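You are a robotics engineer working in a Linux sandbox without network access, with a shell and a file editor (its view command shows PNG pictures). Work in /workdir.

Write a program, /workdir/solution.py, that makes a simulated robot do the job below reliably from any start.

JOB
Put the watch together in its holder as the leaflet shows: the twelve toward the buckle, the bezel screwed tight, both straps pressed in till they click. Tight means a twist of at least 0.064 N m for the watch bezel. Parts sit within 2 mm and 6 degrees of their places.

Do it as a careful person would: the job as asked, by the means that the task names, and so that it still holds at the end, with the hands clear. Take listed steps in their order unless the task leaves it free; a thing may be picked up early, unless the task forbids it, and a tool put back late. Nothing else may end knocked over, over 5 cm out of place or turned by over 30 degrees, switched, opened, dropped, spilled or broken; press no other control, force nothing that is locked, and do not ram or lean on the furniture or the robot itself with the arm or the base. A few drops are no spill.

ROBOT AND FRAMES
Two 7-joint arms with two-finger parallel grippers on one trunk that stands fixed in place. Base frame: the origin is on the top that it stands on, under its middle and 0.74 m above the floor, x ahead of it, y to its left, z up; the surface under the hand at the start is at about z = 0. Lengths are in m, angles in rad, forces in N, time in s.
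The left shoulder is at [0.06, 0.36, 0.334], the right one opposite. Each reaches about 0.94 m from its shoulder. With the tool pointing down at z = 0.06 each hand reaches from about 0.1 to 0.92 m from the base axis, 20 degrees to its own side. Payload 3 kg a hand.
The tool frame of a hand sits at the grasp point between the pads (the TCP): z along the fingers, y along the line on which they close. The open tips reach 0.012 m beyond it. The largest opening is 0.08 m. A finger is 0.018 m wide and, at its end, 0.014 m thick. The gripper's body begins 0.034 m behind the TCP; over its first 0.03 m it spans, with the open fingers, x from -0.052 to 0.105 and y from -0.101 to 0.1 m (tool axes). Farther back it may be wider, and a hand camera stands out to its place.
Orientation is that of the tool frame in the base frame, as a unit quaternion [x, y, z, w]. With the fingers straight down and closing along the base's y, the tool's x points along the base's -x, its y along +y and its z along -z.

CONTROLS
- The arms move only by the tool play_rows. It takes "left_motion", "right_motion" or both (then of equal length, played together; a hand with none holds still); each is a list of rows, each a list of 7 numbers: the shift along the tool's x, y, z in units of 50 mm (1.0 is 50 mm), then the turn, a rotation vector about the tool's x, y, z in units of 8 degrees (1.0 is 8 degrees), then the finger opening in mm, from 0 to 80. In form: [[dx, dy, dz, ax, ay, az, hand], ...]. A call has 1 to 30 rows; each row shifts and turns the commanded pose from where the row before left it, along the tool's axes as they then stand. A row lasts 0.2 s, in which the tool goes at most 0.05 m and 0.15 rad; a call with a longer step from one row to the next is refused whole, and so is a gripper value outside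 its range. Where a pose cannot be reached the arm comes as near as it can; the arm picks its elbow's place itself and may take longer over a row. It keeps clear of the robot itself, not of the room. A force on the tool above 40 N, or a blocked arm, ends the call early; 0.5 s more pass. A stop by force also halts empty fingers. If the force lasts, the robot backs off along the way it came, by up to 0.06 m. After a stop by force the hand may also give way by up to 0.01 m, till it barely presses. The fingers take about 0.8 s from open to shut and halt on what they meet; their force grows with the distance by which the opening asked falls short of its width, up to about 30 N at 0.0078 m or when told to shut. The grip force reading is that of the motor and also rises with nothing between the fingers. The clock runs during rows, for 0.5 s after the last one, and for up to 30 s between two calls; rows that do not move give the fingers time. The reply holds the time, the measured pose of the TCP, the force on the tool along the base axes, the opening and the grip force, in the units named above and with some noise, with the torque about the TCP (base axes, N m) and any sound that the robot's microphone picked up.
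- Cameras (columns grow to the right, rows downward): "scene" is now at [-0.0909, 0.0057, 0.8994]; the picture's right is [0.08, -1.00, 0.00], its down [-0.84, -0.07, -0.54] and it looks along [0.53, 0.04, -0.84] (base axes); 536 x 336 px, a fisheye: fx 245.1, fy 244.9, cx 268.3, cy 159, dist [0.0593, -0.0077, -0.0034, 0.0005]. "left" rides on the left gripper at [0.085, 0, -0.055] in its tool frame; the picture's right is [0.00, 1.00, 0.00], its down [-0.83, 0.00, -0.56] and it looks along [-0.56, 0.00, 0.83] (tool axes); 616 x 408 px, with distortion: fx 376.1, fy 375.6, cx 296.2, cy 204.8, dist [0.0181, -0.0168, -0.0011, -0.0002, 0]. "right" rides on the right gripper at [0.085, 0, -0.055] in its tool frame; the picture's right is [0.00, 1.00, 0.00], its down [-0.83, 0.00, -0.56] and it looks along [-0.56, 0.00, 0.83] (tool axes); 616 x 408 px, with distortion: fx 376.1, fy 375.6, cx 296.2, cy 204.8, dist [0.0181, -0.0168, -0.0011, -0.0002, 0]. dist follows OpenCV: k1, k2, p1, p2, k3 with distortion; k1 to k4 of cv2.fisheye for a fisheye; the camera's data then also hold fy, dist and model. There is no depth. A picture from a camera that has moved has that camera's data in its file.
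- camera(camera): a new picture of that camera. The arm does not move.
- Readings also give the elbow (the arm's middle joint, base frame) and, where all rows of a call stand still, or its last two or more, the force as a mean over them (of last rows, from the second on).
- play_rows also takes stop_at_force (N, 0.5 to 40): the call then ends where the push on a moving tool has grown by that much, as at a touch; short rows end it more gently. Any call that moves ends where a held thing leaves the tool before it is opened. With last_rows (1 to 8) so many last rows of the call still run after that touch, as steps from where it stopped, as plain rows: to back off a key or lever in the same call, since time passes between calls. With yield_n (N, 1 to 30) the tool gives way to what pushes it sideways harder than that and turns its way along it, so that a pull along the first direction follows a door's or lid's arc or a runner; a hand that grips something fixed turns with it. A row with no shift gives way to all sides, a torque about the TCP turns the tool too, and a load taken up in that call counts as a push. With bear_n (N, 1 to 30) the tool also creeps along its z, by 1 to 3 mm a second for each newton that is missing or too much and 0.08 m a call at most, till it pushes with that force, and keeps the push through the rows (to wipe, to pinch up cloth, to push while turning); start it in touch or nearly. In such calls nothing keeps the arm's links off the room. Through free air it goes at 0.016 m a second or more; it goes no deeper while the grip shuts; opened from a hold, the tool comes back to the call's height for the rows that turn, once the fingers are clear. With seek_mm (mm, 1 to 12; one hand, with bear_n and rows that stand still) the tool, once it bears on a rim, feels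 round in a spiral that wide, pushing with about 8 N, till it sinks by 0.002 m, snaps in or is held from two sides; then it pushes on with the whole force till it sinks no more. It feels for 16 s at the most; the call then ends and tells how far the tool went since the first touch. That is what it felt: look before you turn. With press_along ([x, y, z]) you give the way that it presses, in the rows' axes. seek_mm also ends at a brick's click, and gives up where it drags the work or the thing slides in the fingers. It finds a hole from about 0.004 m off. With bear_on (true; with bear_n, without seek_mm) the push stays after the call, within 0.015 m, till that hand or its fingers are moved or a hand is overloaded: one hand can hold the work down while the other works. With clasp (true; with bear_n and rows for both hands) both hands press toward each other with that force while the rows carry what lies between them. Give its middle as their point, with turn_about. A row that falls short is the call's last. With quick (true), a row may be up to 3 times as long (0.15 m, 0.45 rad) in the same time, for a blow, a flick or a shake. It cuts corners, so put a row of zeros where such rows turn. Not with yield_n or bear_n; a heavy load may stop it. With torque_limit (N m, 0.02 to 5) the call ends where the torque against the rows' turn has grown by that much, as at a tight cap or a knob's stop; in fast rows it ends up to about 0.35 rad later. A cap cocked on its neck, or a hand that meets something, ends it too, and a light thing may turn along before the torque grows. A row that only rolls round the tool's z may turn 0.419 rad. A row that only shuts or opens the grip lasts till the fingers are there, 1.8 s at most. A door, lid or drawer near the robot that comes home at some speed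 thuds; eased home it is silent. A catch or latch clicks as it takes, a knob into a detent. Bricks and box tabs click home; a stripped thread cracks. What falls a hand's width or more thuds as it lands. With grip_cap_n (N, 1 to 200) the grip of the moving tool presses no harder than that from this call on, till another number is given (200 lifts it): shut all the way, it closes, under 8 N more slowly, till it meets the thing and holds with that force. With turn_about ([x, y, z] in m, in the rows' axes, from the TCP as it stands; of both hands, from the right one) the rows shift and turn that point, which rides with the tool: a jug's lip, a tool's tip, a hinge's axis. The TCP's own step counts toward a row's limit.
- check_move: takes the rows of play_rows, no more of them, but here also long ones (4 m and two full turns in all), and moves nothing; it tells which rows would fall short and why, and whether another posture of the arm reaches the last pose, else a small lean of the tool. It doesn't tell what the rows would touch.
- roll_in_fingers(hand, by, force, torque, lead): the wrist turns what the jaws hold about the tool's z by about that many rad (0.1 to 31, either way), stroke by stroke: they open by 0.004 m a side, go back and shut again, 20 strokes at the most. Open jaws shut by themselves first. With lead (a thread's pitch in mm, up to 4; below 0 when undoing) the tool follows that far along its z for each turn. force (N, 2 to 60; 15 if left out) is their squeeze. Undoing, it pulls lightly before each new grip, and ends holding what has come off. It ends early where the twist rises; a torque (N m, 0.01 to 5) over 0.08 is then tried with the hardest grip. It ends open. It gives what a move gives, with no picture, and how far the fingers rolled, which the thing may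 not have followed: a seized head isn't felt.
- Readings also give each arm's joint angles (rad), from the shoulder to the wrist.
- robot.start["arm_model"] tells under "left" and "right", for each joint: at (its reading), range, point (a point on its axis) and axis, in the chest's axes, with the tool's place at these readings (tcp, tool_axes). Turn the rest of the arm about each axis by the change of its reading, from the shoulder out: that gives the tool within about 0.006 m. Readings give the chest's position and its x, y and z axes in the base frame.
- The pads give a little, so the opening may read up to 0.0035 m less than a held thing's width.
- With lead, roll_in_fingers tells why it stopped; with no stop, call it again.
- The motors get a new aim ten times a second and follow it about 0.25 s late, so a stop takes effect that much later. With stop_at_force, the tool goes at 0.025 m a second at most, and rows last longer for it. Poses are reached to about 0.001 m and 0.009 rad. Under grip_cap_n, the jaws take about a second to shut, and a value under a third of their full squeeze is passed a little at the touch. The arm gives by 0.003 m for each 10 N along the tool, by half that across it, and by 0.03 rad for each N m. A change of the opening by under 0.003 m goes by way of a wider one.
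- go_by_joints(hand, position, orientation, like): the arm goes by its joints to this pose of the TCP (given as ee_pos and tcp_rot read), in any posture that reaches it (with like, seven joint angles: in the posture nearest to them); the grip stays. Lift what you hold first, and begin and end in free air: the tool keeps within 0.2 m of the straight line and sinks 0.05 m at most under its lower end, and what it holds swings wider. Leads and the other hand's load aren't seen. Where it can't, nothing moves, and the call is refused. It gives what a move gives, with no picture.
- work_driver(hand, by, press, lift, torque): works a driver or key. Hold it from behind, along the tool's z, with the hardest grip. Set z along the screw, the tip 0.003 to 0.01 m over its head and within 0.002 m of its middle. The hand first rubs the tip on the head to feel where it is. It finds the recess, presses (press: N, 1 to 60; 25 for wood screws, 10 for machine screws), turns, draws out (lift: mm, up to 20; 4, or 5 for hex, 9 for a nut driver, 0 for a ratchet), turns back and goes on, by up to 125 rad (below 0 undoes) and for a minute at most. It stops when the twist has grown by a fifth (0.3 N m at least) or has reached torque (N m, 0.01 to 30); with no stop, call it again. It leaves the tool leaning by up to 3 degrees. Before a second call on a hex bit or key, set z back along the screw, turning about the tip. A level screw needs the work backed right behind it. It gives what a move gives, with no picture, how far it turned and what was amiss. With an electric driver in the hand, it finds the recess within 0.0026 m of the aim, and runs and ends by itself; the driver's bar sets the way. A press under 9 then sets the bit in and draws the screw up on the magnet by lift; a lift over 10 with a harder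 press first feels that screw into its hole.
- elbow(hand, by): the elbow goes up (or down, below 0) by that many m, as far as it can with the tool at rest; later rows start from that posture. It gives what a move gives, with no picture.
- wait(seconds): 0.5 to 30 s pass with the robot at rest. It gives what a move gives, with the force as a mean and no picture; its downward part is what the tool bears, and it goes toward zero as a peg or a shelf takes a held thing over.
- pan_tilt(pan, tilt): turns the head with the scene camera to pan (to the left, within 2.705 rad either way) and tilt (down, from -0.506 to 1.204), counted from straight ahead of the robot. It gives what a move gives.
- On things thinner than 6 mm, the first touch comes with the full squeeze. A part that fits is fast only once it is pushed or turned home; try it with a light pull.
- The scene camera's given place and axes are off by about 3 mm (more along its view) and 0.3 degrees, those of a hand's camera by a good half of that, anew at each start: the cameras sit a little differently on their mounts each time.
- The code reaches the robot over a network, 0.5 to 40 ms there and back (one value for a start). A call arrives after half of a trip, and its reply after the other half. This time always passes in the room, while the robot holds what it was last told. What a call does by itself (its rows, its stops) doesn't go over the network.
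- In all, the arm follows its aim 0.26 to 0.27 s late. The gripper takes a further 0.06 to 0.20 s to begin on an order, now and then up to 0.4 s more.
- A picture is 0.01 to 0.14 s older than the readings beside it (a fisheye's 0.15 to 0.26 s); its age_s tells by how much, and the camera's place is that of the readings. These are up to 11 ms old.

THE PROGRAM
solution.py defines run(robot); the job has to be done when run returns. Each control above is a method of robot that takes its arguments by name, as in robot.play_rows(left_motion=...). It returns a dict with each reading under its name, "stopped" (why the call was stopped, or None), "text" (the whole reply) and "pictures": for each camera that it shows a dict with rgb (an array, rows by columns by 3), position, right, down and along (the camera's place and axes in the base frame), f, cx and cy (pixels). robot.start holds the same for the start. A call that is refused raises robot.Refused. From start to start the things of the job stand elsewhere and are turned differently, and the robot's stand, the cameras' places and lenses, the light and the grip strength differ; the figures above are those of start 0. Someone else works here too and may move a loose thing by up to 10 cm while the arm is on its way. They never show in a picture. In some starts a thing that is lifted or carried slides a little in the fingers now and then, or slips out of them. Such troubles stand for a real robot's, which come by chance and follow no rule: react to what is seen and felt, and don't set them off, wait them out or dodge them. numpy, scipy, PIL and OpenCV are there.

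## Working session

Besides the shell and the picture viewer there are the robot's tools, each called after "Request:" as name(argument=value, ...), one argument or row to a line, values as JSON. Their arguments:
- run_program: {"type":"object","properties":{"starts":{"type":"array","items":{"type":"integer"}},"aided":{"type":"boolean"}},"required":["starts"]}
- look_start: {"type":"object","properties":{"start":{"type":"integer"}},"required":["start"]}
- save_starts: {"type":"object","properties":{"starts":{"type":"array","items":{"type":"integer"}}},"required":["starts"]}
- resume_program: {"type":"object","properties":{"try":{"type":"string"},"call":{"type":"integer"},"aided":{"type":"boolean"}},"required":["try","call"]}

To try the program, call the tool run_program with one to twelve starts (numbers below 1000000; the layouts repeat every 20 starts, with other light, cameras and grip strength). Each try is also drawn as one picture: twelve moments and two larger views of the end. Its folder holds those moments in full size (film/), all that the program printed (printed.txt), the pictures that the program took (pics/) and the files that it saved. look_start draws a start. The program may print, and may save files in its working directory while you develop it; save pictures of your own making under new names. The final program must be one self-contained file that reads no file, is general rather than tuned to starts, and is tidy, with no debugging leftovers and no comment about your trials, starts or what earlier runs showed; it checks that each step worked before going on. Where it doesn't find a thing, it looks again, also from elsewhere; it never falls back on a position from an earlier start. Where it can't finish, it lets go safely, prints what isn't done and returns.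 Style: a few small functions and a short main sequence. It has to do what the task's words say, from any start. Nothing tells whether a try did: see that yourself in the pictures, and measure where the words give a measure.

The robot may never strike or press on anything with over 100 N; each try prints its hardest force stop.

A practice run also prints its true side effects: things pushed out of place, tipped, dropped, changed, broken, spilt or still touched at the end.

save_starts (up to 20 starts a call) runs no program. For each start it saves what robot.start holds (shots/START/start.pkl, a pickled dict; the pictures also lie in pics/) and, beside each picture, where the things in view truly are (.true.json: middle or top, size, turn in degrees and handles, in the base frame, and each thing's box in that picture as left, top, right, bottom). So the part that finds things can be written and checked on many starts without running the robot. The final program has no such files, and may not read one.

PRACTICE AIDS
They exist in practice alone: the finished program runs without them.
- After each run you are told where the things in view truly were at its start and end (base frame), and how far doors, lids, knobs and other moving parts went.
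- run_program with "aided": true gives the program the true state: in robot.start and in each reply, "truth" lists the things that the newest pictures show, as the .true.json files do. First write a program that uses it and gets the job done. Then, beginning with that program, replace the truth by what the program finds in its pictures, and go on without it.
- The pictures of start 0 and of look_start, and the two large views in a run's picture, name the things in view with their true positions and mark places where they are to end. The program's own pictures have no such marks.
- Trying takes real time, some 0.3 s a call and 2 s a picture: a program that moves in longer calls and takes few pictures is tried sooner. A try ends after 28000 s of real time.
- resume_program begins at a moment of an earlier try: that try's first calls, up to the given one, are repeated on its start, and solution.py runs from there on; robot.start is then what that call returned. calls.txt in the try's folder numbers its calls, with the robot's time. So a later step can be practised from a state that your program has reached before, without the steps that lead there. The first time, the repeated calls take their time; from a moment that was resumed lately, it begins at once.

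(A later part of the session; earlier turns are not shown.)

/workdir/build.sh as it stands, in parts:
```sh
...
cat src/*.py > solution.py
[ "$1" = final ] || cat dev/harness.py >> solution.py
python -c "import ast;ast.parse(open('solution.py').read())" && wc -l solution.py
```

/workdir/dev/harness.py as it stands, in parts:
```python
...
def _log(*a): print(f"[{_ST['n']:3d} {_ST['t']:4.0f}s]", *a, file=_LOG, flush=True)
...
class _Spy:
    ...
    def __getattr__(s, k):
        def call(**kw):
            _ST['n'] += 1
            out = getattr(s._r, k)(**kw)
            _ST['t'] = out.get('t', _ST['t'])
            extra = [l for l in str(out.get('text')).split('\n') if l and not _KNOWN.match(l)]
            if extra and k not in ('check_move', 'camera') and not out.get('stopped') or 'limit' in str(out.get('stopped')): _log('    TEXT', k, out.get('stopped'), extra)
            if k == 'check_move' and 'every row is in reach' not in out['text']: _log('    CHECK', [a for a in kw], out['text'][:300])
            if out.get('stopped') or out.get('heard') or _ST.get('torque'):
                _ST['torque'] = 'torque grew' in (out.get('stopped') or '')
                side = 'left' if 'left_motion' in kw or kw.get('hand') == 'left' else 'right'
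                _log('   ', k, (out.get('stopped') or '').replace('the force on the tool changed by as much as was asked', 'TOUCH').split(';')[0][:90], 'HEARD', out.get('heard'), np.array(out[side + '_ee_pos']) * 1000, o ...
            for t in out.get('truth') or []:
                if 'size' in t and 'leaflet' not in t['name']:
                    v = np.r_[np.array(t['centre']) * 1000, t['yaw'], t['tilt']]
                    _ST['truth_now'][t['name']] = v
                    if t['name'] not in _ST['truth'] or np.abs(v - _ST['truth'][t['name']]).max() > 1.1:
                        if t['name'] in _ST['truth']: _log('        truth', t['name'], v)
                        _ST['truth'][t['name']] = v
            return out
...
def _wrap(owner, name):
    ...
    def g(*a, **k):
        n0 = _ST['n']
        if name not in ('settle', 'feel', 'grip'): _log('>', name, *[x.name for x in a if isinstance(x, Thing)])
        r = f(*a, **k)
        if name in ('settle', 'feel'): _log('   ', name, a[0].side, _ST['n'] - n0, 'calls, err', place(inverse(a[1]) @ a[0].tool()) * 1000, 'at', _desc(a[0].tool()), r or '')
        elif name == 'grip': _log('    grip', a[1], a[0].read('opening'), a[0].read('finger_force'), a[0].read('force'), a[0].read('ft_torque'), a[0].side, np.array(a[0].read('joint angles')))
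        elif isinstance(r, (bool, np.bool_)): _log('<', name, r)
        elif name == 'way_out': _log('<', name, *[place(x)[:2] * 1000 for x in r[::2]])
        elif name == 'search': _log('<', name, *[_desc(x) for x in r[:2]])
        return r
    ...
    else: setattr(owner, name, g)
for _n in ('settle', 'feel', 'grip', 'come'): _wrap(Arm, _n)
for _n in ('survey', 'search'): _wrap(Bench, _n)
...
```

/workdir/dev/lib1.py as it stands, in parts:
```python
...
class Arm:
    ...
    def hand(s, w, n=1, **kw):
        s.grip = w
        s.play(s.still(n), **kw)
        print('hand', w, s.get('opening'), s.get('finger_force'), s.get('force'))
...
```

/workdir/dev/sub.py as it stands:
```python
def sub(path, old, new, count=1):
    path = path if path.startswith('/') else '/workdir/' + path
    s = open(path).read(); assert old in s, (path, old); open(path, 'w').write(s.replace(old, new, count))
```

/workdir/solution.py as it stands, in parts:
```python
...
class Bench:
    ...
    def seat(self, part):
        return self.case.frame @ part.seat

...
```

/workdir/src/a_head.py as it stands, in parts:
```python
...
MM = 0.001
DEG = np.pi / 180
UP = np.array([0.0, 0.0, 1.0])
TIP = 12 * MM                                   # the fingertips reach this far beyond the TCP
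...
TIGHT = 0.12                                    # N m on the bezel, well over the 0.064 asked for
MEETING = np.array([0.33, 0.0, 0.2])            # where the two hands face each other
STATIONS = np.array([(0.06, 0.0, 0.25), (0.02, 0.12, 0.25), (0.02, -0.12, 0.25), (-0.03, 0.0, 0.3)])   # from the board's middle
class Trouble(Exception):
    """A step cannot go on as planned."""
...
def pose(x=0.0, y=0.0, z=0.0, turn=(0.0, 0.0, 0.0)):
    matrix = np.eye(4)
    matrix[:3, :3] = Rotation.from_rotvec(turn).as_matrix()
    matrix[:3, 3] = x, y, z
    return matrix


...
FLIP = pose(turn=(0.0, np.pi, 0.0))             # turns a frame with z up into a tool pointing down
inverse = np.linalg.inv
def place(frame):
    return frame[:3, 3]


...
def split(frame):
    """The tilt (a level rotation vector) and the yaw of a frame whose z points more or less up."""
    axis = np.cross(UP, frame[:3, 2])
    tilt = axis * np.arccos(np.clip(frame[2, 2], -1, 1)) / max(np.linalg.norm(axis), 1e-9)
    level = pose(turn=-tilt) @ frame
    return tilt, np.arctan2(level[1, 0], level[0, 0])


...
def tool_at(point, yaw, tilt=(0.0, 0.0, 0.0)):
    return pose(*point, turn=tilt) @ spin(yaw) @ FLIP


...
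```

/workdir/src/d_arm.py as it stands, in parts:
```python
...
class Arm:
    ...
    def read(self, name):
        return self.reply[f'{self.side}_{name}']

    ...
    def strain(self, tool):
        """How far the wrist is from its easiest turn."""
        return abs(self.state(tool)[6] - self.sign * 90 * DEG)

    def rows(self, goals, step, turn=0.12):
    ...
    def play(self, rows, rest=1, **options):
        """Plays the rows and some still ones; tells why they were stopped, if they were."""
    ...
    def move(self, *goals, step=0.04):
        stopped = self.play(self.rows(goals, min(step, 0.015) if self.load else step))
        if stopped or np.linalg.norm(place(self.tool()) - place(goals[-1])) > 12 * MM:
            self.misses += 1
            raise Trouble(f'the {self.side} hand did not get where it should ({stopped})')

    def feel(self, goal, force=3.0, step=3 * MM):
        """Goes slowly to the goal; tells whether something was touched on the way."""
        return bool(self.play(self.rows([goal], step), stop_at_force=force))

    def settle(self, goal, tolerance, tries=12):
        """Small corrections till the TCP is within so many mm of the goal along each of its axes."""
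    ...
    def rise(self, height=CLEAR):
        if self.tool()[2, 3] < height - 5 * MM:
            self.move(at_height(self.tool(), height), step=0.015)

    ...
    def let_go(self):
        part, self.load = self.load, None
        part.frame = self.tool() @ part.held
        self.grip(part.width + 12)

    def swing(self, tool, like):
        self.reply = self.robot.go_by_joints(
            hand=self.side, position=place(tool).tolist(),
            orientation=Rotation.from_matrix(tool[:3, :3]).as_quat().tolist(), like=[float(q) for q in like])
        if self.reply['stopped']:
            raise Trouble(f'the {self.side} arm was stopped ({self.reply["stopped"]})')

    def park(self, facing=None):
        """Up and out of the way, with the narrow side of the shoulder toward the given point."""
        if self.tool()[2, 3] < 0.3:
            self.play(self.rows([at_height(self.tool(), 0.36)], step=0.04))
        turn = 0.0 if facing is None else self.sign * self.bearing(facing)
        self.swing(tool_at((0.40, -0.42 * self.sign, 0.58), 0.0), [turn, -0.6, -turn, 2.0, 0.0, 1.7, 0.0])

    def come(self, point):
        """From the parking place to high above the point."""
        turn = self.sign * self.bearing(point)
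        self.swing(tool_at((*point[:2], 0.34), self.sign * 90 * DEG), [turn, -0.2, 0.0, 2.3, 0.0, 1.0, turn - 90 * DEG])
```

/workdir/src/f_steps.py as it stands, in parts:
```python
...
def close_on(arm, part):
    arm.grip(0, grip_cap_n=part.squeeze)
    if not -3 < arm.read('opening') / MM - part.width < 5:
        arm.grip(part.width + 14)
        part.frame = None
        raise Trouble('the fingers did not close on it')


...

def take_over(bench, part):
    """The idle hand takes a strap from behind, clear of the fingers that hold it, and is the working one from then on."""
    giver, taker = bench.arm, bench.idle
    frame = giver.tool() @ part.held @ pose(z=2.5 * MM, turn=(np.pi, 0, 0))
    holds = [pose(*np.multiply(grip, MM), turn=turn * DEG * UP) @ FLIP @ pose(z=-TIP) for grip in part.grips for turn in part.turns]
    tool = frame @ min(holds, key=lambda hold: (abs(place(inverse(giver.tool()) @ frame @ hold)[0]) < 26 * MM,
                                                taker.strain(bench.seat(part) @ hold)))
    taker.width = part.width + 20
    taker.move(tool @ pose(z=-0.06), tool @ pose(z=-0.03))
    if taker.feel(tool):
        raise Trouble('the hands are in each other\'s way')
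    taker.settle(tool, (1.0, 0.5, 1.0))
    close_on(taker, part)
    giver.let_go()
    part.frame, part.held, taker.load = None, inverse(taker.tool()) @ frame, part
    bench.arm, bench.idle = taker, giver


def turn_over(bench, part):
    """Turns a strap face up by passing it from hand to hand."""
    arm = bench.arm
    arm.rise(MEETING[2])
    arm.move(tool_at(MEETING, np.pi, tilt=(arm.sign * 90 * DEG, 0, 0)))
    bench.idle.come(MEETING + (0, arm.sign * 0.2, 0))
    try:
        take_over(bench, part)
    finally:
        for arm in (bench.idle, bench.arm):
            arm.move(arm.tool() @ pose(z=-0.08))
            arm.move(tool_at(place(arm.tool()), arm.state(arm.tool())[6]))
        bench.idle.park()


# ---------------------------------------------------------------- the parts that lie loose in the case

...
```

```bash
cd /workdir/dev; grep -h -A12 "watch leaflet" ../shots/8/*scene*.true.json ../shots/8/pics/*scene*.true.json 2>/dev/null | tr -d ' \n' | cut -c1-400; echo; python - <<'EOF'
from sub import sub
s=open('/workdir/src/f_steps.py').read()
a=s.index('def take_over'); b=s.index('# ---------------------------------------------------------------- the parts that lie loose')
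s=s[:a]+'''def take_over(bench, part):
    """The idle hand takes a strap from behind, clear of the fingers that hold it, and is the working one from then on."""
    giver, taker = bench.arm, bench.idle
    frame = giver.tool() @ part.held @ pose(z=2.5 * MM, turn=(np.pi, 0, 0))
    holds = [pose(*np.multiply(grip, MM), turn=turn * DEG * UP) @ FLIP @ pose(z=-TIP) for grip in part.grips for turn in part.turns]
    tool = frame @ min(holds, key=lambda hold: (abs(place(inverse(giver.tool()) @ frame @ hold)[0]) < 26 * MM,
                                                round(taker.strain(bench.seat(part) @ hold))))
    taker.present(tool @ pose(z=-0.08))
    taker.width = part.width + 20
    taker.move(tool @ pose(z=-0.03))
    if taker.feel(tool):
        raise Trouble('the hands are in each other\\'s way')
    taker.settle(tool, (1.0, 0.5, 1.0))
    close_on(taker, part)
    giver.let_go()
    part.frame, part.held, taker.load = None, inverse(taker.tool()) @ frame, part
    bench.arm, bench.idle = taker, giver


def turn_over(bench, part):
    """Turns a strap face up by passing it from hand to hand."""
    sign = bench.arm.sign
    bench.arm.rise(0.3)
    bench.arm.present(tool_at(MEETING, sign * 90 * DEG, tilt=(sign * 90 * DEG, 0, 0)))
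    try:
        take_over(bench, part)
    finally:
        bench.idle.play(bench.idle.rows([bench.idle.tool() @ pose(z=-0.06)], step=0.015))
        bench.idle.park()
        bench.arm.come(bench.middle + STATIONS[0])


'''+s[b:]
open('/workdir/src/f_steps.py','w').write(s)
sub('src/a_head.py', "MEETING = np.array([0.33, 0.0, 0.2])            # where the two hands face each other", "MEETING = np.array([0.37, 0.0, 0.38])           # here the two hands can face each other, above the leaflet's top")
sub('src/d_arm.py', '''0.0, 1.0, turn - 90 * DEG])
''', '''0.0, 1.0, turn - 90 * DEG])

    def present(self, tool):
        """To a pose that points at the other hand, with the elbow up."""
        self.swing(tool, [0.85, -0.45, -0.35, 2.7, 1.8, 1.1, -0.8])
''')
sub('dev/harness.py', "extra = [l for l in str(out.get('text')).split('\\n') if l and", "extra = [l for l in str(out.get('text')).split('\\n') if l and not l.startswith('stops so far') and")
sub('dev/harness.py', "'grip', 'come')", "'grip', 'come', 'present')")
sub('dev/harness.py', "        elif isinstance(r, (bool", "        elif name in ('come', 'present'): _log('   ', a[0].side, np.array(a[0].read('joint angles')))\n        elif isinstance(r, (bool")
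EOF
cd ..; ./build.sh; cat dev/exp_turn.py >> solution.py
```

```text
{"time_s":0.0,"things":[{"name":"watchmovement","centre":[0.303,0.2,0.026],"size":[0.036,0.036,0.005],"yaw":-115.0,"tilt":0,"foot_top_z":[0.023,0.028],"box":[296,214,306,222]},{"name":"watchbezel","centre":[0.243,-0.068,0.027],"size":[0.048,0.048,0.008],"yaw":-90.0,"tilt":0,"foot_top_z":[0.023,0.03],"box":[344,261,359,275]},{"name":"bucklestrap","centre":[0.367,-0.013,0.024],"size":[0.09,0.025,0.0

1093 solution.py
```

Request:
run_program(
  starts=[60,64],
  aided=true,
)

```text
start 60: the program ran to its end; ended at 352 s after 199 calls; force stops 0; side effects: pressed on wallx- with the arm or base; picture: runs/050_start60/film.png
truly, at the start (base frame, m): watch movement middle [0.303, 0.1, 0.026], turned -115.0 degrees; watch bezel middle [0.243, -0.168, 0.027], turned -90.0 degrees; buckle strap middle [0.367, -0.113, 0.024], turned -90.0 degrees; long watch strap middle [0.367, 0.111, 0.023], turned -90.0 degrees; watch leaflet middle [0.549, -0.047, 0.133], turned -81.0 degrees; cloth basket middle [0.423, -0.5, 0.04], turned -90.0 degrees; purple display cloth middle [0.487, -0.548, 0.034]; pink polishing cloth middle [0.341, -0.484, 0.04]
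truly, at the end (base frame, m): watch movement middle [0.303, 0.1, 0.026], turned -115.0 degrees; dial rim middle [0.303, -0.1, 0.024], turned -90.0 degrees; watch glass middle [0.313, 0.0, 0.024], turned -90.0 degrees; watch bezel middle [0.243, -0.168, 0.027], turned -90.0 degrees; buckle strap middle [0.238, -0.07, 0.034], turned -89.0 degrees; long watch strap middle [0.238, 0.078, 0.033], turned -91.0 degrees
buckle strap: the left arm was stopped (stopped (left hand): the arm was blocked (forearm on something outside); the commanded pose is now the measured one)
buckle strap: the left arm was stopped (stopped (left hand): the arm was blocked (forearm on something outside); the commanded pose is now the measured one)
buckle strap: the left arm was stopped (stopped (left hand): the arm was blocked (forearm on something outside); the commanded pose is now the measured one)
buckle strap: the left arm was stopped (stopped (left hand): the arm was blocked (forearm on something outside); the commanded pose is now the measured one)
calls 199 robot s 352 real s 497

start 64: the program ran to its end; ended at 318 s after 170 calls; force stops 0; side effects: pressed on wallx- with the arm or base; picture: runs/050_start64/film.png
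truly, at the start (base frame, m): watch movement middle [0.203, 0.15, 0.026], turned -115.0 degrees; watch bezel middle [0.143, -0.118, 0.027], turned -90.0 degrees; buckle strap middle [0.267, -0.063, 0.024], turned -90.0 degrees; long watch strap middle [0.267, 0.161, 0.023], turned -90.0 degrees; watch leaflet middle [0.436, 0.111, 0.133], turned -83.0 degrees
truly, at the end (base frame, m): watch movement middle [0.203, 0.15, 0.026], turned -115.0 degrees; watch bezel middle [0.143, -0.118, 0.027], turned -90.0 degrees; buckle strap middle [0.137, -0.02, 0.034], turned -91.0 degrees; long watch strap middle [0.139, 0.128, 0.033], turned -91.0 degrees
buckle strap: the left arm was stopped (stopped (left hand): the arm was blocked (forearm on something outside); the commanded pose is now the measured one)
buckle strap: the left arm was stopped (stopped (left hand): the arm was blocked (forearm on something outside); the commanded pose is now the measured one)
buckle strap: the left arm was stopped (stopped (left hand): the arm was blocked (forearm on something outside); the commanded pose is now the measured one)
buckle strap: the left arm was stopped (stopped (left hand): the arm was blocked (forearm on something outside); the commanded pose is now the measured one)
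long strap: the left arm was stopped (stopped (left hand): the arm was blocked (forearm on something outside); the commanded pose is now the measured one)
long strap: the left arm was stopped (stopped (left hand): the arm was blocked (forearm on something outside); the commanded pose is now the measured one)
long strap: the left arm was stopped (stopped (left hand): the arm was blocked (forearm on something outside); the commanded pose is now the measured one)
long strap: the left arm was stopped (stopped (left hand): the arm was blocked (forearm on something outside); the commanded pose is now the measured one)
calls 170 robot s 318 real s 469
```

```bash
cd /workdir; ls; ls src; wc -l src/*; ls runs | tail -20; cat build.sh
```

```text
build.sh
dev
pics
runs
shots
solution.py
src
start0
a_head.py
b_parts.py
c_view.py
d_arm.py
e_bench.py
f_steps.py
g_main.py
   92 src/a_head.py
   97 src/b_parts.py
  122 src/c_view.py
  139 src/d_arm.py
  171 src/e_bench.py
  318 src/f_steps.py
   77 src/g_main.py
 1016 total
043_start40
043_start45
043_start48
043_start53
043_start54
043_start57
043_start63
043_start71
044_start54
045_start54
045_start63
046_start40
046_start54
047_start54
047_start74
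048_start74
049_start60
049_start64
050_start60
050_start64
#!/bin/sh
cd /workdir
cat src/*.py > solution.py
[ "$1" = final ] || cat dev/harness.py >> solution.py
python -c "import ast;ast.parse(open('solution.py').read())" && wc -l solution.py
```

```bash
cd /workdir; cat src/a_head.py src/d_arm.py
```

```text
"""Assembles the watch in its holder: spacer, movement, dial rim, glass, bezel, then both straps."""
from contextlib import contextmanager
from copy import copy
from dataclasses import dataclass
from functools import cache
from heapq import heappop, heappush
from itertools import takewhile
from typing import Callable

import cv2
import numpy as np
from scipy.fft import fft2, ifft2
from scipy.spatial import cKDTree
from scipy.spatial.transform import Rotation

MM = 0.001
DEG = np.pi / 180
UP = np.array([0.0, 0.0, 1.0])
TIP = 12 * MM                                   # the fingertips reach this far beyond the TCP
CLEAR = 0.09                                    # at this height of the TCP the hand passes over everything on the board
HOVER = 0.076                                   # parts are carried just high enough to show the case beneath them
ROOM = 0.33                                     # nearer to its shoulder an arm folds up and moves less truly
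GOOD = 0.65                                     # an outline that scores more is taken as recognised
TIGHT = 0.12                                    # N m on the bezel, well over the 0.064 asked for
MEETING = np.array([0.37, 0.0, 0.38])           # here the two hands can face each other, above the leaflet's top
STATIONS = np.array([(0.06, 0.0, 0.25), (0.02, 0.12, 0.25), (0.02, -0.12, 0.25), (-0.03, 0.0, 0.3)])   # from the board's middle


class Trouble(Exception):
    """A step cannot go on as planned."""


# ---------------------------------------------------------------- poses (4 x 4 matrices)

def pose(x=0.0, y=0.0, z=0.0, turn=(0.0, 0.0, 0.0)):
    matrix = np.eye(4)
    matrix[:3, :3] = Rotation.from_rotvec(turn).as_matrix()
    matrix[:3, 3] = x, y, z
    return matrix


def spin(angle):
    return pose(turn=angle * UP)


FLIP = pose(turn=(0.0, np.pi, 0.0))             # turns a frame with z up into a tool pointing down
inverse = np.linalg.inv


def place(frame):
    return frame[:3, 3]


def carried(points, frames):
    """Points given in a frame, or in each of a stack of frames, as seen from outside it."""
    return points @ np.swapaxes(frames[..., :3, :3], -1, -2) + frames[..., None, :3, 3]


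def apart(one, other):
    return np.linalg.norm(place(one)[:2] - place(other)[:2])


def split(frame):
    """The tilt (a level rotation vector) and the yaw of a frame whose z points more or less up."""
    axis = np.cross(UP, frame[:3, 2])
    tilt = axis * np.arccos(np.clip(frame[2, 2], -1, 1)) / max(np.linalg.norm(axis), 1e-9)
    level = pose(turn=-tilt) @ frame
    return tilt, np.arctan2(level[1, 0], level[0, 0])


def level(frame):
    return pose(*place(frame)) @ spin(split(frame)[1])


def slant(frame):
    return np.linalg.norm(split(frame)[0])


def tool_at(point, yaw, tilt=(0.0, 0.0, 0.0)):
    return pose(*point, turn=tilt) @ spin(yaw) @ FLIP


def at_height(frame, z):
    return pose(z=z - frame[2, 3]) @ frame


def raised(frame, millimetres):
    return pose(z=millimetres * MM) @ frame


def wrap(angle):
    return (angle + np.pi) % (2 * np.pi) - np.pi


# ---------------------------------------------------------------- the arms

class Arm:
    def __init__(self, robot, side):
        self.robot, self.side = robot, side
        self.sign = 1 if side == 'right' else -1
        self.shoulder = np.array([0.06, -0.36 * self.sign])
        self.reply = robot.start
        self.width = 80.0               # mm, the opening asked for
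        self.load = None                # the part that it carries
        self.clicks = 0                 # heard so far
        self.misses = 0                 # moves that fell short with the present part
        self.mount, self.trust = None, -1.0
        self.calibrate(View(robot.start['pictures'][side]))

    def read(self, name):
        return self.reply[f'{self.side}_{name}']

    def tool(self):
        return pose(*self.read('ee_pos'), turn=Rotation.from_quat(self.read('tcp_rot')).as_rotvec())

    def calibrate(self, view):
        """Finds how the camera sits on the hand, from where it sees the wide open fingers."""
        tool, quality = fit(OPEN_PADS, [view], self.tool(), within(2.5, 0.2), pivot=self.tool(), rounds=40)
        if quality > self.trust:
            self.mount, self.trust = inverse(tool) @ view.frame, quality

    def look(self):
        view = View(self.robot.camera(camera=self.side)['pictures'][self.side])
        if self.trust < 0.85 and self.width == 80:
            self.calibrate(view)
        finger = FINGER_HULL + [0, self.read('opening') / 2, 0]
        return view.seen_from(self.mount).without(finger).without(finger * [1, -1, 1]).seen_from(self.tool() @ self.mount)

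    def room(self, route):
        return min(ROOM, *(np.linalg.norm(place(tool)[:2] - self.shoulder) for tool in route))

    def bearing(self, point):
        dx, dy = point[:2] - self.shoulder
        return np.arctan2(dy, dx)

    def state(self, tool):
        """Place, tilt and yaw of a tool pose, the yaw counted within the travel of the wrist."""
        tilt, yaw = split(tool @ FLIP)
        middle = self.sign * 125 * DEG
        return np.r_[place(tool), tilt, middle + wrap(yaw - middle)]

    def strain(self, tool):
        """How far the wrist is from its easiest turn."""
        return abs(self.state(tool)[6] - self.sign * 90 * DEG)

    def rows(self, goals, step, turn=0.12):
        rows, here = [], self.tool()
        for goal in goals:
            start, end = self.state(here), self.state(goal)
            change = end - start
            count = max(np.linalg.norm(change[:3]) / step, np.linalg.norm(change[3:]) / turn, 1)
            for state in np.linspace(start, end, int(np.ceil(count)) + 1)[1:]:
                there = tool_at(state[:3], state[6], state[3:6])
                move = inverse(here) @ there
                roll = Rotation.from_matrix(move[:3, :3]).as_rotvec()
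                rows.append(np.r_[place(move) / (50 * MM), roll / (8 * DEG), self.width].tolist())
                here = there
        return rows

    def reaches(self, *goals):
        rows = self.rows(goals, step=0.15, turn=0.6)
        return 'every row is in reach' in self.robot.check_move(**{f'{self.side}_motion': rows})['text']

    def play(self, rows, rest=1, **options):
        """Plays the rows and some still ones; tells why they were stopped, if they were."""
        rows = rows + [[0.0] * 6 + [self.width]] * rest
        for first in range(0, len(rows), 30):
            self.reply = self.robot.play_rows(**{f'{self.side}_motion': rows[first:first + 30]}, **options)
            self.clicks += 'snap' in str(self.reply.get('heard'))
            if self.reply['stopped']:
                break
        if self.load and ('left the tool' in str(self.reply['stopped']) or self.read('opening') < 10 * MM):
            self.let_go()
            raise Trouble('it slipped out of the fingers')
        return self.reply['stopped']

    def move(self, *goals, step=0.04):
        stopped = self.play(self.rows(goals, min(step, 0.015) if self.load else step))
        if stopped or np.linalg.norm(place(self.tool()) - place(goals[-1])) > 12 * MM:
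            self.misses += 1
            raise Trouble(f'the {self.side} hand did not get where it should ({stopped})')

    def feel(self, goal, force=3.0, step=3 * MM):
        """Goes slowly to the goal; tells whether something was touched on the way."""
        return bool(self.play(self.rows([goal], step), stop_at_force=force))

    def settle(self, goal, tolerance, tries=12):
        """Small corrections till the TCP is within so many mm of the goal along each of its axes."""
        for _ in range(tries):
            error = place(inverse(self.tool()) @ goal)
            off = np.abs(error) > np.multiply(tolerance, MM)
            if not off.any():
                break
            shift = off * np.sign(error) * np.maximum(0.7 * np.abs(error), 0.3 * MM)
            self.move(self.tool() @ pose(*shift))

    def rise(self, height=CLEAR):
        if self.tool()[2, 3] < height - 5 * MM:
            self.move(at_height(self.tool(), height), step=0.015)

    def grip(self, width, rest=1, **options):
        self.width = float(width)
        self.play([], rest, **options)

    def let_go(self):
        part, self.load = self.load, None
        part.frame = self.tool() @ part.held
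        self.grip(part.width + 12)

    def swing(self, tool, like):
        self.reply = self.robot.go_by_joints(
            hand=self.side, position=place(tool).tolist(),
            orientation=Rotation.from_matrix(tool[:3, :3]).as_quat().tolist(), like=[float(q) for q in like])
        if self.reply['stopped']:
            raise Trouble(f'the {self.side} arm was stopped ({self.reply["stopped"]})')

    def park(self, facing=None):
        """Up and out of the way, with the narrow side of the shoulder toward the given point."""
        if self.tool()[2, 3] < 0.3:
            self.play(self.rows([at_height(self.tool(), 0.36)], step=0.04))
        turn = 0.0 if facing is None else self.sign * self.bearing(facing)
        self.swing(tool_at((0.40, -0.42 * self.sign, 0.58), 0.0), [turn, -0.6, -turn, 2.0, 0.0, 1.7, 0.0])

    def come(self, point):
        """From the parking place to high above the point."""
        turn = self.sign * self.bearing(point)
        self.swing(tool_at((*point[:2], 0.34), self.sign * 90 * DEG), [turn, -0.2, 0.0, 2.3, 0.0, 1.0, turn - 90 * DEG])

    def present(self, tool):
        """To a pose that points at the other hand, with the elbow up."""
        self.swing(tool, [0.85, -0.45, -0.35, 2.7, 1.8, 1.1, -0.8])
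```

```bash
cd /workdir; cat src/b_parts.py src/c_view.py src/e_bench.py
```

```text
# ---------------------------------------------------------------- what the things look like
# An outline is a table of edge points: place, outward normal, height of the wall below it, and the colour
# contrast (inside less outside) that marks it. Lengths are written in mm.

LIGHT = np.array([1.0, 1.0, 1.0])
PALE = np.array([5.0, 1.0, 1.0])
BLUE = np.array([-4.0, -2.0, 6.0])
PINK = np.array([6.0, -6.0, 0.0])
COPPER = np.array([10.0, -2.0, -5.0])
LEATHER = np.array([8.0, -6.0, 0.0])
GREEN = np.array([-13.0, 11.0, 0.0])
GLASSY = np.array([-6.0, -6.0, 16.0])
THREAD = np.array([-4.0, 6.0, 6.0])


def edge_table(points, normals, wall, contrast):
    count = len(points)
    normals = np.broadcast_to(normals / np.linalg.norm(normals, axis=-1, keepdims=True), (count, 3))
    return np.column_stack([points * MM, normals, np.full(count, wall * MM), np.tile(contrast, (count, 1))])


def circle(radius, centre, contrast, wall=0.0, hole=False, arc=(0, 360), count=48):
    angles = (arc[0] + (arc[1] - arc[0]) * (np.arange(count) + 0.5) / count) * DEG
    outward = np.column_stack([np.cos(angles), np.sin(angles), np.zeros(count)])
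    return edge_table(centre + radius * outward, -outward if hole else outward, wall, contrast)


def line(start, end, outward, contrast, wall=0.0, count=8):
    return edge_table(np.linspace(start, end, count), np.array(outward), wall, contrast)


def flat_top(x, y, z):
    xs, ys = (np.linspace(low, high, int((high - low) / 4) + 1) for low, high in (x, y))
    return MM * np.array([(u, v, z) for u in xs for v in ys])


def round_top(radius):
    return np.vstack([circle(ring, (0, 0, 0), LIGHT, count=int(2 * ring))[:, :3] for ring in np.arange(radius, 0, -4)])


def mirrored(*edges, axis=1):
    edges = np.vstack(edges)
    image = edges.copy()
    image[:, [axis, axis + 3]] *= -1
    return np.vstack([edges, image])


# In the tool frame.
OPEN_PADS = mirrored(line((8.2, 41.5, 10.8), (8.2, 48, 10.8), (0, 0, 1), -LIGHT, count=10),
                     line((8.2, 49.55, -3.5), (8.2, 49.55, 9), (0, 1, 0), -LIGHT, count=16),
                     line((7.2, 48.3, -4.7), (-2.8, 48.3, -4.7), (0, 1, 0), -LIGHT, count=12))
FINGER_HULL = MM * np.array([(10, -0.5, 12), (10, 15, 12), (-10, -0.5, 12), (-10, -0.5, -6), (13, 30, -22), (-12, 12, -22)])
BODY = MM * np.array([(-52, -30, -34), (-52, 30, -34), (105, 0, -34), (0, -100, -34), (0, 100, -34)])

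# Around the middle of the board.
LEAFLET = (0.54, 128)                           # it stands no nearer than this: mm ahead for each mm up, and at its foot
MAT = mirrored(mirrored(line((5, 103, 0), (195, 103, 0), (0, 1, 0), GREEN, count=20),
                        line((203, 5, 0), (203, 95, 0), (1, 0, 0), GREEN, count=10)), axis=0)

# In the case's frame: the middle of its mouth, x toward the twelve, the crown at -y.
LUGS = mirrored(mirrored(line((23, 14, -7), (29.5, 14, -7), (0, 1, 0), LIGHT),
                         line((30.1, 11.8, -6), (30.1, 13, -6), (1, 0, 0), LIGHT, wall=0.8, count=2),
                         line((29, 1, -9.9), (29, 9, -9.9), (1, 0, 0), LIGHT, wall=1.7, count=4)), axis=0)
PEGS = mirrored(mirrored(circle(2.7, (19.8, 17.7, -7), LIGHT, arc=(0, 180), count=5)), axis=0)
CROWN = mirrored(line((0.5, -27, -7.3), (2.2, -27, -7.3), (0, -1, 0), LIGHT, count=4),
                 line((3.2, -25, -7.3), (3.2, -26.3, -7.3), (1, 0, 0), LIGHT, count=2), axis=0)
CASE = np.vstack([LUGS, PEGS, CROWN])
HEAD = circle(23, (0, 0, 2), LIGHT)[:, :3]      # the bezel's top, which hides some of the above
FLOOR = -33 * MM                                # the mat
HOLDER = np.vstack([flat_top((-31, 32), (-23, 25), -12), flat_top((-123, 99), (-6.5, 6.5), -10),
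                    CASE[:, :3], round_top(21)])
BOARD_EDGE = np.vstack([flat_top((x, x), (-56, 156), -33) for x in (-206, 206)] + [flat_top((-206, 206), (y, y), -33) for y in (-56, 156)])
CLEARINGS = [pose(x * MM, 82 * MM, FLOOR) for x in (-50, 50)]       # the widest bare spots of the mat

# In each part's own frame: the middle of its underside; for a strap, under its rolled end with x along it.
SPACER = np.vstack([circle(18.1, (0, 0, 3.5), PALE, wall=3.5), circle(14, (0, 0, 3.5), PALE, wall=3.5, hole=True)])
FLOWER = np.vstack([circle(3.7, (-8, 0, 4.7), PINK, count=24)]
                   + [circle(1.6, (x, y, 4.8), -LIGHT, count=6) for x, y in ((-8.9, 5.3), (-8.6, -5.4), (-4.4, -4.3))])
DIAL = np.vstack([circle(18.2, (0, 0, 4.7), PALE, wall=1.2, count=40), FLOWER])
RIM = np.vstack([circle(18.1, (0, 0, 1.5), BLUE, wall=1.8), circle(15.6, (0, 0, 1.5), BLUE, wall=1.8, hole=True)])
GLASS = circle(18, (0, 0, 1.6), GLASSY, wall=2.2, count=72)
BEZEL = np.vstack([circle(23.2, (0, 0, 7), COPPER, wall=7), circle(17, (0, 0, 7), COPPER, wall=3, hole=True)])
STRAP_ROOT = mirrored(line((0.35, 1, 3.6), (0.35, 9, 3.6), (-1, 0, 0), LEATHER, wall=2.8, count=6),
                      line((5, 10.9, 2.5), (50, 9.85, 2.5), (0, 1, 0), LEATHER, wall=2.5, count=16))
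BUCKLE_STRAP = np.vstack([STRAP_ROOT, mirrored(line((74.2, 2.5, 2.7), (74.2, 8, 2.7), (1, 0, 0), LEATHER, count=5),
                                               line((77, 9.1, 1.5), (86, 9.1, 1.5), (0, -1, 0), LIGHT, count=5),
                                               line((77, 11.8, 1.5), (86, 11.8, 1.5), (0, 1, 0), LIGHT, count=5),
                                               line((89.3, 2, 1.5), (89.3, 8, 1.5), (1, 0, 0), LIGHT, count=3))])
LONG_STRAP = np.vstack([STRAP_ROOT, mirrored(line((76, 9.5, 2.6), (94, 9.15, 2.6), (0, 1, 0), LEATHER, wall=2.5, count=10),
                                             line((96.5, 8.7, 2.5), (104.5, 3.6, 2.5), (2, 3, 0), LEATHER, wall=2.5))])
STITCHES = mirrored(line((9, 8.4, 2.5), (53, 7.5, 2.5), (0, -1, 0), THREAD, count=40))      # on a strap's upper side only

# What shows of the spacer and the dial against the copper, once they are in the case.
SPACER_INSET = circle(14, (0, 0, 3.5), 1.5 * BLUE, wall=4, hole=True)
DIAL_INSET = np.vstack([circle(17.5, (0, 0, 5.3), 1.5 * BLUE, count=24), FLOWER])


# ---------------------------------------------------------------- seeing

class View:
    """A picture with its camera; colours are kept as logarithms, so that contrasts do not depend on the light."""

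    def __init__(self, picture):
        self.picture = picture
        self.frame = np.eye(4)
        self.frame[:3] = np.column_stack([picture[key] for key in ('right', 'down', 'along', 'position')])
        self.colour = np.log(cv2.GaussianBlur(picture['rgb'].astype(np.float32), (0, 0), 0.7) + 8)
        self.clear = np.ones(self.colour.shape[:2], np.float32)

    def pixels(self, points):
        x, y, z = np.moveaxis((points - place(self.frame)) @ self.frame[:3, :3], -1, 0)
        x, y, k = x / np.maximum(z, MM), y / np.maximum(z, MM), self.picture['dist']
        square = x * x + y * y
        if self.picture['model'] == 'fisheye':
            angle = np.arctan(np.sqrt(square))
            gain = angle * np.polyval([*k[3::-1], 1], angle ** 2) / np.sqrt(square + 1e-12)
            x, y = x * gain, y * gain
        else:
            gain = np.polyval([k[4], k[1], k[0], 1], np.minimum(square, 2))
            x, y = (x * gain + 2 * k[2] * x * y + k[3] * (square + 2 * x * x),
                    y * gain + 2 * k[3] * x * y + k[2] * (square + 2 * y * y))
        u, v = self.picture['f'] * x + self.picture['cx'], self.picture['fy'] * y + self.picture['cy']
        return np.stack([u, v], -1).astype(np.float32)

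    def sample(self, points):
        return cv2.remap(self.colour, self.pixels(points), None, cv2.INTER_LINEAR, borderMode=cv2.BORDER_REPLICATE)

    def sees(self, points):
        return cv2.remap(self.clear, self.pixels(points), None, cv2.INTER_LINEAR, borderValue=0) > 0.99

    def seen_from(self, frame):
        """The same picture, taken by a camera at another frame."""
        view = copy(self)
        view.frame = frame
        return view

    def without(self, points):
        """The same picture, blind to all that lies within the hull of these points."""
        view = copy(self)
        view.clear = cv2.fillConvexPoly(self.clear.copy(), cv2.convexHull(self.pixels(points).astype(np.int32)), 0)
        return view

    def agreement(self, edges, frames, reach):
        """For each frame, how well each edge point shows its contrast (-1 to 1); the first frame decides which are in view."""
        points, normals, wall, contrast = edges[:, :3], edges[:, 3:6], edges[:, 6], edges[:, 7:]
        camera = place(inverse(frames[0]) @ self.frame)
        feet = points - np.outer(wall * (np.sum((camera - points) * normals, axis=1) > 0), UP)
        shown = self.sees(carried(points, frames[:1]))[0]
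        if not shown.any():
            return np.zeros((len(frames), 0))
        reach = max(reach, np.linalg.norm(camera) / self.picture['f'])
        inside, outside = (self.sample(carried(spots[shown], frames)) for spots in (points - reach * normals, feet + reach * normals))
        return np.tanh(np.sum((inside - outside) * contrast[shown], axis=-1))

    def slopes(self, ground, contrast):
        """Over a level grid of points, the way a contrast rises (as complex numbers); strong and weak edges count nearly alike."""
        tone = cv2.GaussianBlur(self.sample(ground) @ np.float32(contrast), (0, 0), 0.7)
        slope = 2.5 * (np.gradient(tone, axis=0) + 1j * np.gradient(tone, axis=1))
        return slope / np.hypot(1, np.abs(slope)) * self.sees(ground)


def score(edges, views, frames, reach=0.8 * MM):
    found = np.hstack([view.agreement(edges, frames, reach) for view in views])
    return found.sum(axis=1) / max(found.shape[1], 0.6 * len(edges))


def within(shift, turn):
    return np.r_[np.broadcast_to(shift, 3) * MM, np.broadcast_to(turn, 3) * DEG]


def fit(edges, views, guess, spread, pivot=None, rounds=30, count=240):
    """The frame near the guess at which the edges match the views best, and its score.

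    It evolves a cloud of trial frames; spread is the guess's uncertainty along and about the pivot's axes."""
    pivot = guess @ pose(*edges[:, :3].mean(axis=0)) if pivot is None else pivot
    random = np.random.default_rng(0)
    mean, cloud = np.zeros(6), np.eye(6)

    def frames(trials):
        moves = np.tile(np.eye(4), (len(trials), 1, 1))
        moves[:, :3, 3] = trials[:, :3] * spread[:3]
        moves[:, :3, :3] = Rotation.from_rotvec(trials[:, 3:] * spread[3:]).as_matrix()
        return pivot @ moves @ (inverse(pivot) @ guess)

    for reach in np.geomspace(1.5 * MM, 0.3 * MM, rounds):
        trials = np.vstack([mean, random.multivariate_normal(mean, cloud, count)])
        merit = score(edges, views, frames(trials), reach) - 0.003 * np.sum(trials ** 2, axis=1)
        best = trials[np.argsort(-merit)[:count // 10]]
        cloud = 0.5 * cloud + 0.5 * (best - mean).T @ (best - mean) / len(best)
        mean = best.mean(axis=0)
    return frames(mean[None])[0], score(edges, views, frames(mean[None]))[0]


def stencil(edges, yaw, shape, cell):
    """The inward normals (as complex numbers) of an outline turned by yaw, drawn around the corner of a grid."""
    points, normals = ((edges[:, first] + 1j * edges[:, first + 1]) * np.exp(1j * yaw) for first in (0, 3))
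    image = np.zeros(shape, np.complex64)
    np.add.at(image, (np.rint(points.real / cell).astype(int), np.rint(points.imag / cell).astype(int)), -normals)
    return image


def candidates(edges, views, centre, yaws, cell=1.5 * MM, count=5):
    """The level frames around the centre at which the outline matches the views best."""
    steps = np.arange(-200, 200) * cell
    grounds = [np.stack(np.broadcast_arrays(centre[0] + steps[:, None], centre[1] + steps, height), -1)
               for height in np.arange(2, 48, 6) * MM]
    groups = [edges[(edges[:, 7:] == contrast).all(axis=1)] for contrast in np.unique(edges[:, 7:], axis=0)]
    slopes = [fft2([sum(view.slopes(ground, group[0, 7:]) for view in views) for ground in grounds]) for group in groups]
    match = np.array([ifft2(sum(slope * fft2(stencil(group, yaw, slope.shape[1:], cell)).conj()
                                for slope, group in zip(slopes, groups))).real.copy() for yaw in yaws])
    best, frames = match.max(axis=(0, 1)), []
    for _ in range(count):
        i, j = np.unravel_index(best.argmax(), best.shape)
        turn, level = np.unravel_index(match[:, :, i, j].argmax(), match.shape[:2])
        frames.append(pose(*grounds[level][i, j] - edges[:, 2].mean() * UP) @ spin(yaws[turn]))
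        best[max(i - 10, 0):i + 10, max(j - 10, 0):j + 10] = 0
    return frames


# ---------------------------------------------------------------- finding things

@dataclass(eq=False)
class Thing:
    name: str
    outline: np.ndarray
    stand: np.ndarray = None            # the top of what it lies on at first
    inset: np.ndarray = None            # what shows of it in its seat
    seat: np.ndarray = None             # its place in the case's frame
    mount: Callable = None              # puts it there from the hand
    check: Callable = None              # tells whether it is there
    mend: Callable = None               # sets it right without lifting it ...
    leeway: float = 0.0                 # ... if it lies within so many mm of its seat
    round: bool = False                 # it looks the same however it is turned
    grips: tuple = ((0, 0, -4),)        # where the fingertips may hold it, the best first: mm in its own frame
    width: float = 36.0                 # mm between the fingers
    squeeze: float = 12.0               # N
    turns: tuple = tuple(range(0, 360, 15))     # of the hand on it, degrees
    frame: np.ndarray = None            # where it was last
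    home: np.ndarray = None             # where it was seen first, in the case's frame
    held: np.ndarray = None             # how it lies in the tool's frame
    fast: bool = False                  # it was felt to be screwed or clicked home

    def points(self, frame):
        return carried(self.outline[:, :3], frame)

    def shows(self, view, leeway):
        """Whether one view bears out that the thing still is where it was, within so many mm."""
        frame, quality = fit(self.outline, [view], self.frame, within((1, 1, 0), (0, 0, 0 if self.round else 1)), rounds=16)
        return quality > 0.4 and apart(frame, self.frame) < leeway * MM


class Bench:
    """The board with the case and the loose parts, one arm at work and the other one parked."""

    def __init__(self, robot, parts):
        self.robot, self.parts = robot, parts
        self.arm, self.idle = Arm(robot, 'right'), Arm(robot, 'left')
        self.case = Thing('case', CASE)
        self.middle = None
        self.views = []                 # the latest pictures
        self.bumps = []                 # points at which the fingertips met something unforeseen

    def seat(self, part):
        return self.case.frame @ part.seat

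    def obstacles(self, part):
        """Points on top of all that may be in the way of the fingers: the holder, the stands and the other parts."""
        stands = [carried(other.stand, self.case.frame @ other.home) for other in self.parts if other.home is not None]
        others = [other.points(other.frame) for other in self.parts if other is not part and other.frame is not None]
        return np.vstack([carried(np.vstack([HOLDER, BOARD_EDGE]), self.case.frame), *stands, *others, *self.bumps])

    def find_board(self):
        for pan, tilt in ((0.15, 1.15), (-0.3, 1.0), (0.6, 1.0), (0.0, 0.7)):
            self.robot.pan_tilt(pan=pan, tilt=tilt)
            views = [View(self.robot.camera(camera='scene')['pictures']['scene'])]
            frame = candidates(MAT, views, (0.35, 0.0), np.arange(0, 180, 10) * DEG, cell=4 * MM)[0]
            if score(MAT, views, frame[None], reach=6 * MM)[0] > 0.3:
                self.middle = place(at_height(frame, 0.0))
                return
        raise Trouble('the board is not in sight')

    def prepare(self):
        """Parks the arms, finds the board and takes stock of what lies on it."""
        self.arm.park()
        self.idle.park()
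        self.find_board()
        self.arm.come(self.middle + STATIONS[0])
        views = self.survey(STATIONS[0])
        self.case.frame = next(iter(self.search(self.case, views, tilt=8)), None)
        near = self.view_case()
        self.case.frame = max(self.case.frame, self.case.frame @ spin(np.pi), key=lambda frame: score(CROWN, near, frame[None])[0])
        for part in sorted(self.parts, key=lambda part: part.outline is GLASS):
            for frame in self.search(part, views, tilt=8)[:1]:
                part.frame, part.home = frame, inverse(self.case.frame) @ frame

    def choose(self, routes):
        """The first of routes(arm), lists of tool poses, that an arm can follow. The arms change over if the idle one does better."""
        arms = [self.arm] if self.arm.load else [self.arm, self.idle]
        for arm in sorted(arms, key=lambda arm: (arm.misses, -arm.room(routes(arm)[0]))):
            options = routes(arm)
            if arm is self.idle:
                self.arm.park(facing=self.middle)
                self.arm, self.idle = self.idle, self.arm
                arm.come(self.middle + STATIONS[0])
            if arm.reaches(*options[0]):
                return options[0]
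            self.idle.park(facing=place(options[0][0]))
            for route in options:
                if arm.reaches(*route):
                    return route
        raise Trouble('it is out of reach')

    def pictures(self, routes):
        self.arm.rise()
        self.views = []
        for tool in self.choose(routes):
            self.arm.move(tool)
            self.views.append(self.arm.look())
        return self.views

    def survey(self, station):
        """Two views from above that take in the whole board."""
        self.arm.rise(0.2)
        return self.pictures(lambda arm: [[tool_at(self.middle + station, arm.sign * yaw * DEG) @ pose(y=y) for y in (-0.06, 0.06)]
                                          for yaw in (180, 135, 90)])

    def close_up(self, thing, frame):
        """Two near views of a thing, with the hand clear of the leaflet behind the board and whatever it holds kept level."""
        x, y, z = np.minimum(thing.points(frame).mean(axis=0), (1, 1, 0.04))

        def routes(arm):
            attitude = pose(*-place(arm.tool())) @ arm.tool() if arm.load else tool_at((0, 0, 0), arm.sign * 90 * DEG)
            centres = [pose(min(x + out, self.middle[0] + 0.025), y, z) @ spin(arm.sign * turn * DEG) @ attitude
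                       for turn in (0, 45, -45, 90, -90) for out in (0.0, 0.03, 0.06)]
            return [[at_height(centre @ pose(-0.02, side, z - CLEAR), CLEAR) for side in (-0.05, 0.05)] for centre in centres]
        return self.pictures(routes)

    def search(self, thing, views, tilt=25):
        """Where the thing may be, the best match first. The case's mouth looks like a ring and any pale disc like the glass."""
        taken = [self.case.frame] if thing.mend else []
        if thing.outline is GLASS:
            taken += [self.case.frame @ part.home for part in self.parts if part is not thing and part.home is not None]
        yaws = [split(self.case.frame)[1]] if thing.round else np.arange(0, 360, 10) * DEG
        if thing is self.case and thing.frame is not None:
            yaws = split(thing.frame)[1] + np.arange(-60, 61, 10) * DEG
        pitch = tilt if np.ptp(thing.outline[:, 0]) < 50 * MM else 6        # a long thing may roll, but hardly stands on end
        spread = within((3, 3, 5), (tilt, pitch, 0 if thing.round else 7))
        fits = [fit(thing.outline, views, guess, spread, rounds=12 + tilt // 2, count=160)
                for guess in candidates(thing.outline, views, self.middle, yaws, count=8)]
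        return [frame for frame, quality in sorted(fits, key=lambda found: -found[1])
                if quality > 0.35 and all(apart(frame, other) > max(thing.leeway, 4) * MM for other in taken)]

    def confirm(self, thing, guess):
        """Looks closely whether the thing is there, and if so notes its exact frame."""
        views = self.close_up(thing, guess)
        upright = thing is self.case
        if upright:
            guess = level(guess)
            views = [view.without(carried(HEAD, guess)) for view in views]
        for shift, turn in ((2.5, 4), (7, 15)):
            tilt = 0 if upright else turn
            frame, quality = fit(thing.outline, views, guess, within(shift, (tilt, tilt, 0 if thing.round else turn)))
            if quality > GOOD:
                thing.frame = frame
                return True
        return False

    def guesses(self, thing):
        """Where to look for a thing: where it was, then round about there, then from one station after the other."""
        if thing.frame is not None:
            yield thing.frame
            yield from self.search(thing, self.views)[:2]
        for station in STATIONS:
            yield from self.search(thing, self.survey(station))[:2]

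    def locate(self, thing):
        tried = []
        for guess in self.guesses(thing):
            if all(np.linalg.norm(place(guess) - place(other)) > 5 * MM for other in tried):
                tried.append(guess)
                if self.confirm(thing, guess):
                    return True
        return False

    def view_case(self):
        if not self.locate(self.case):
            raise Trouble('the case is not in sight')
        return self.views
```

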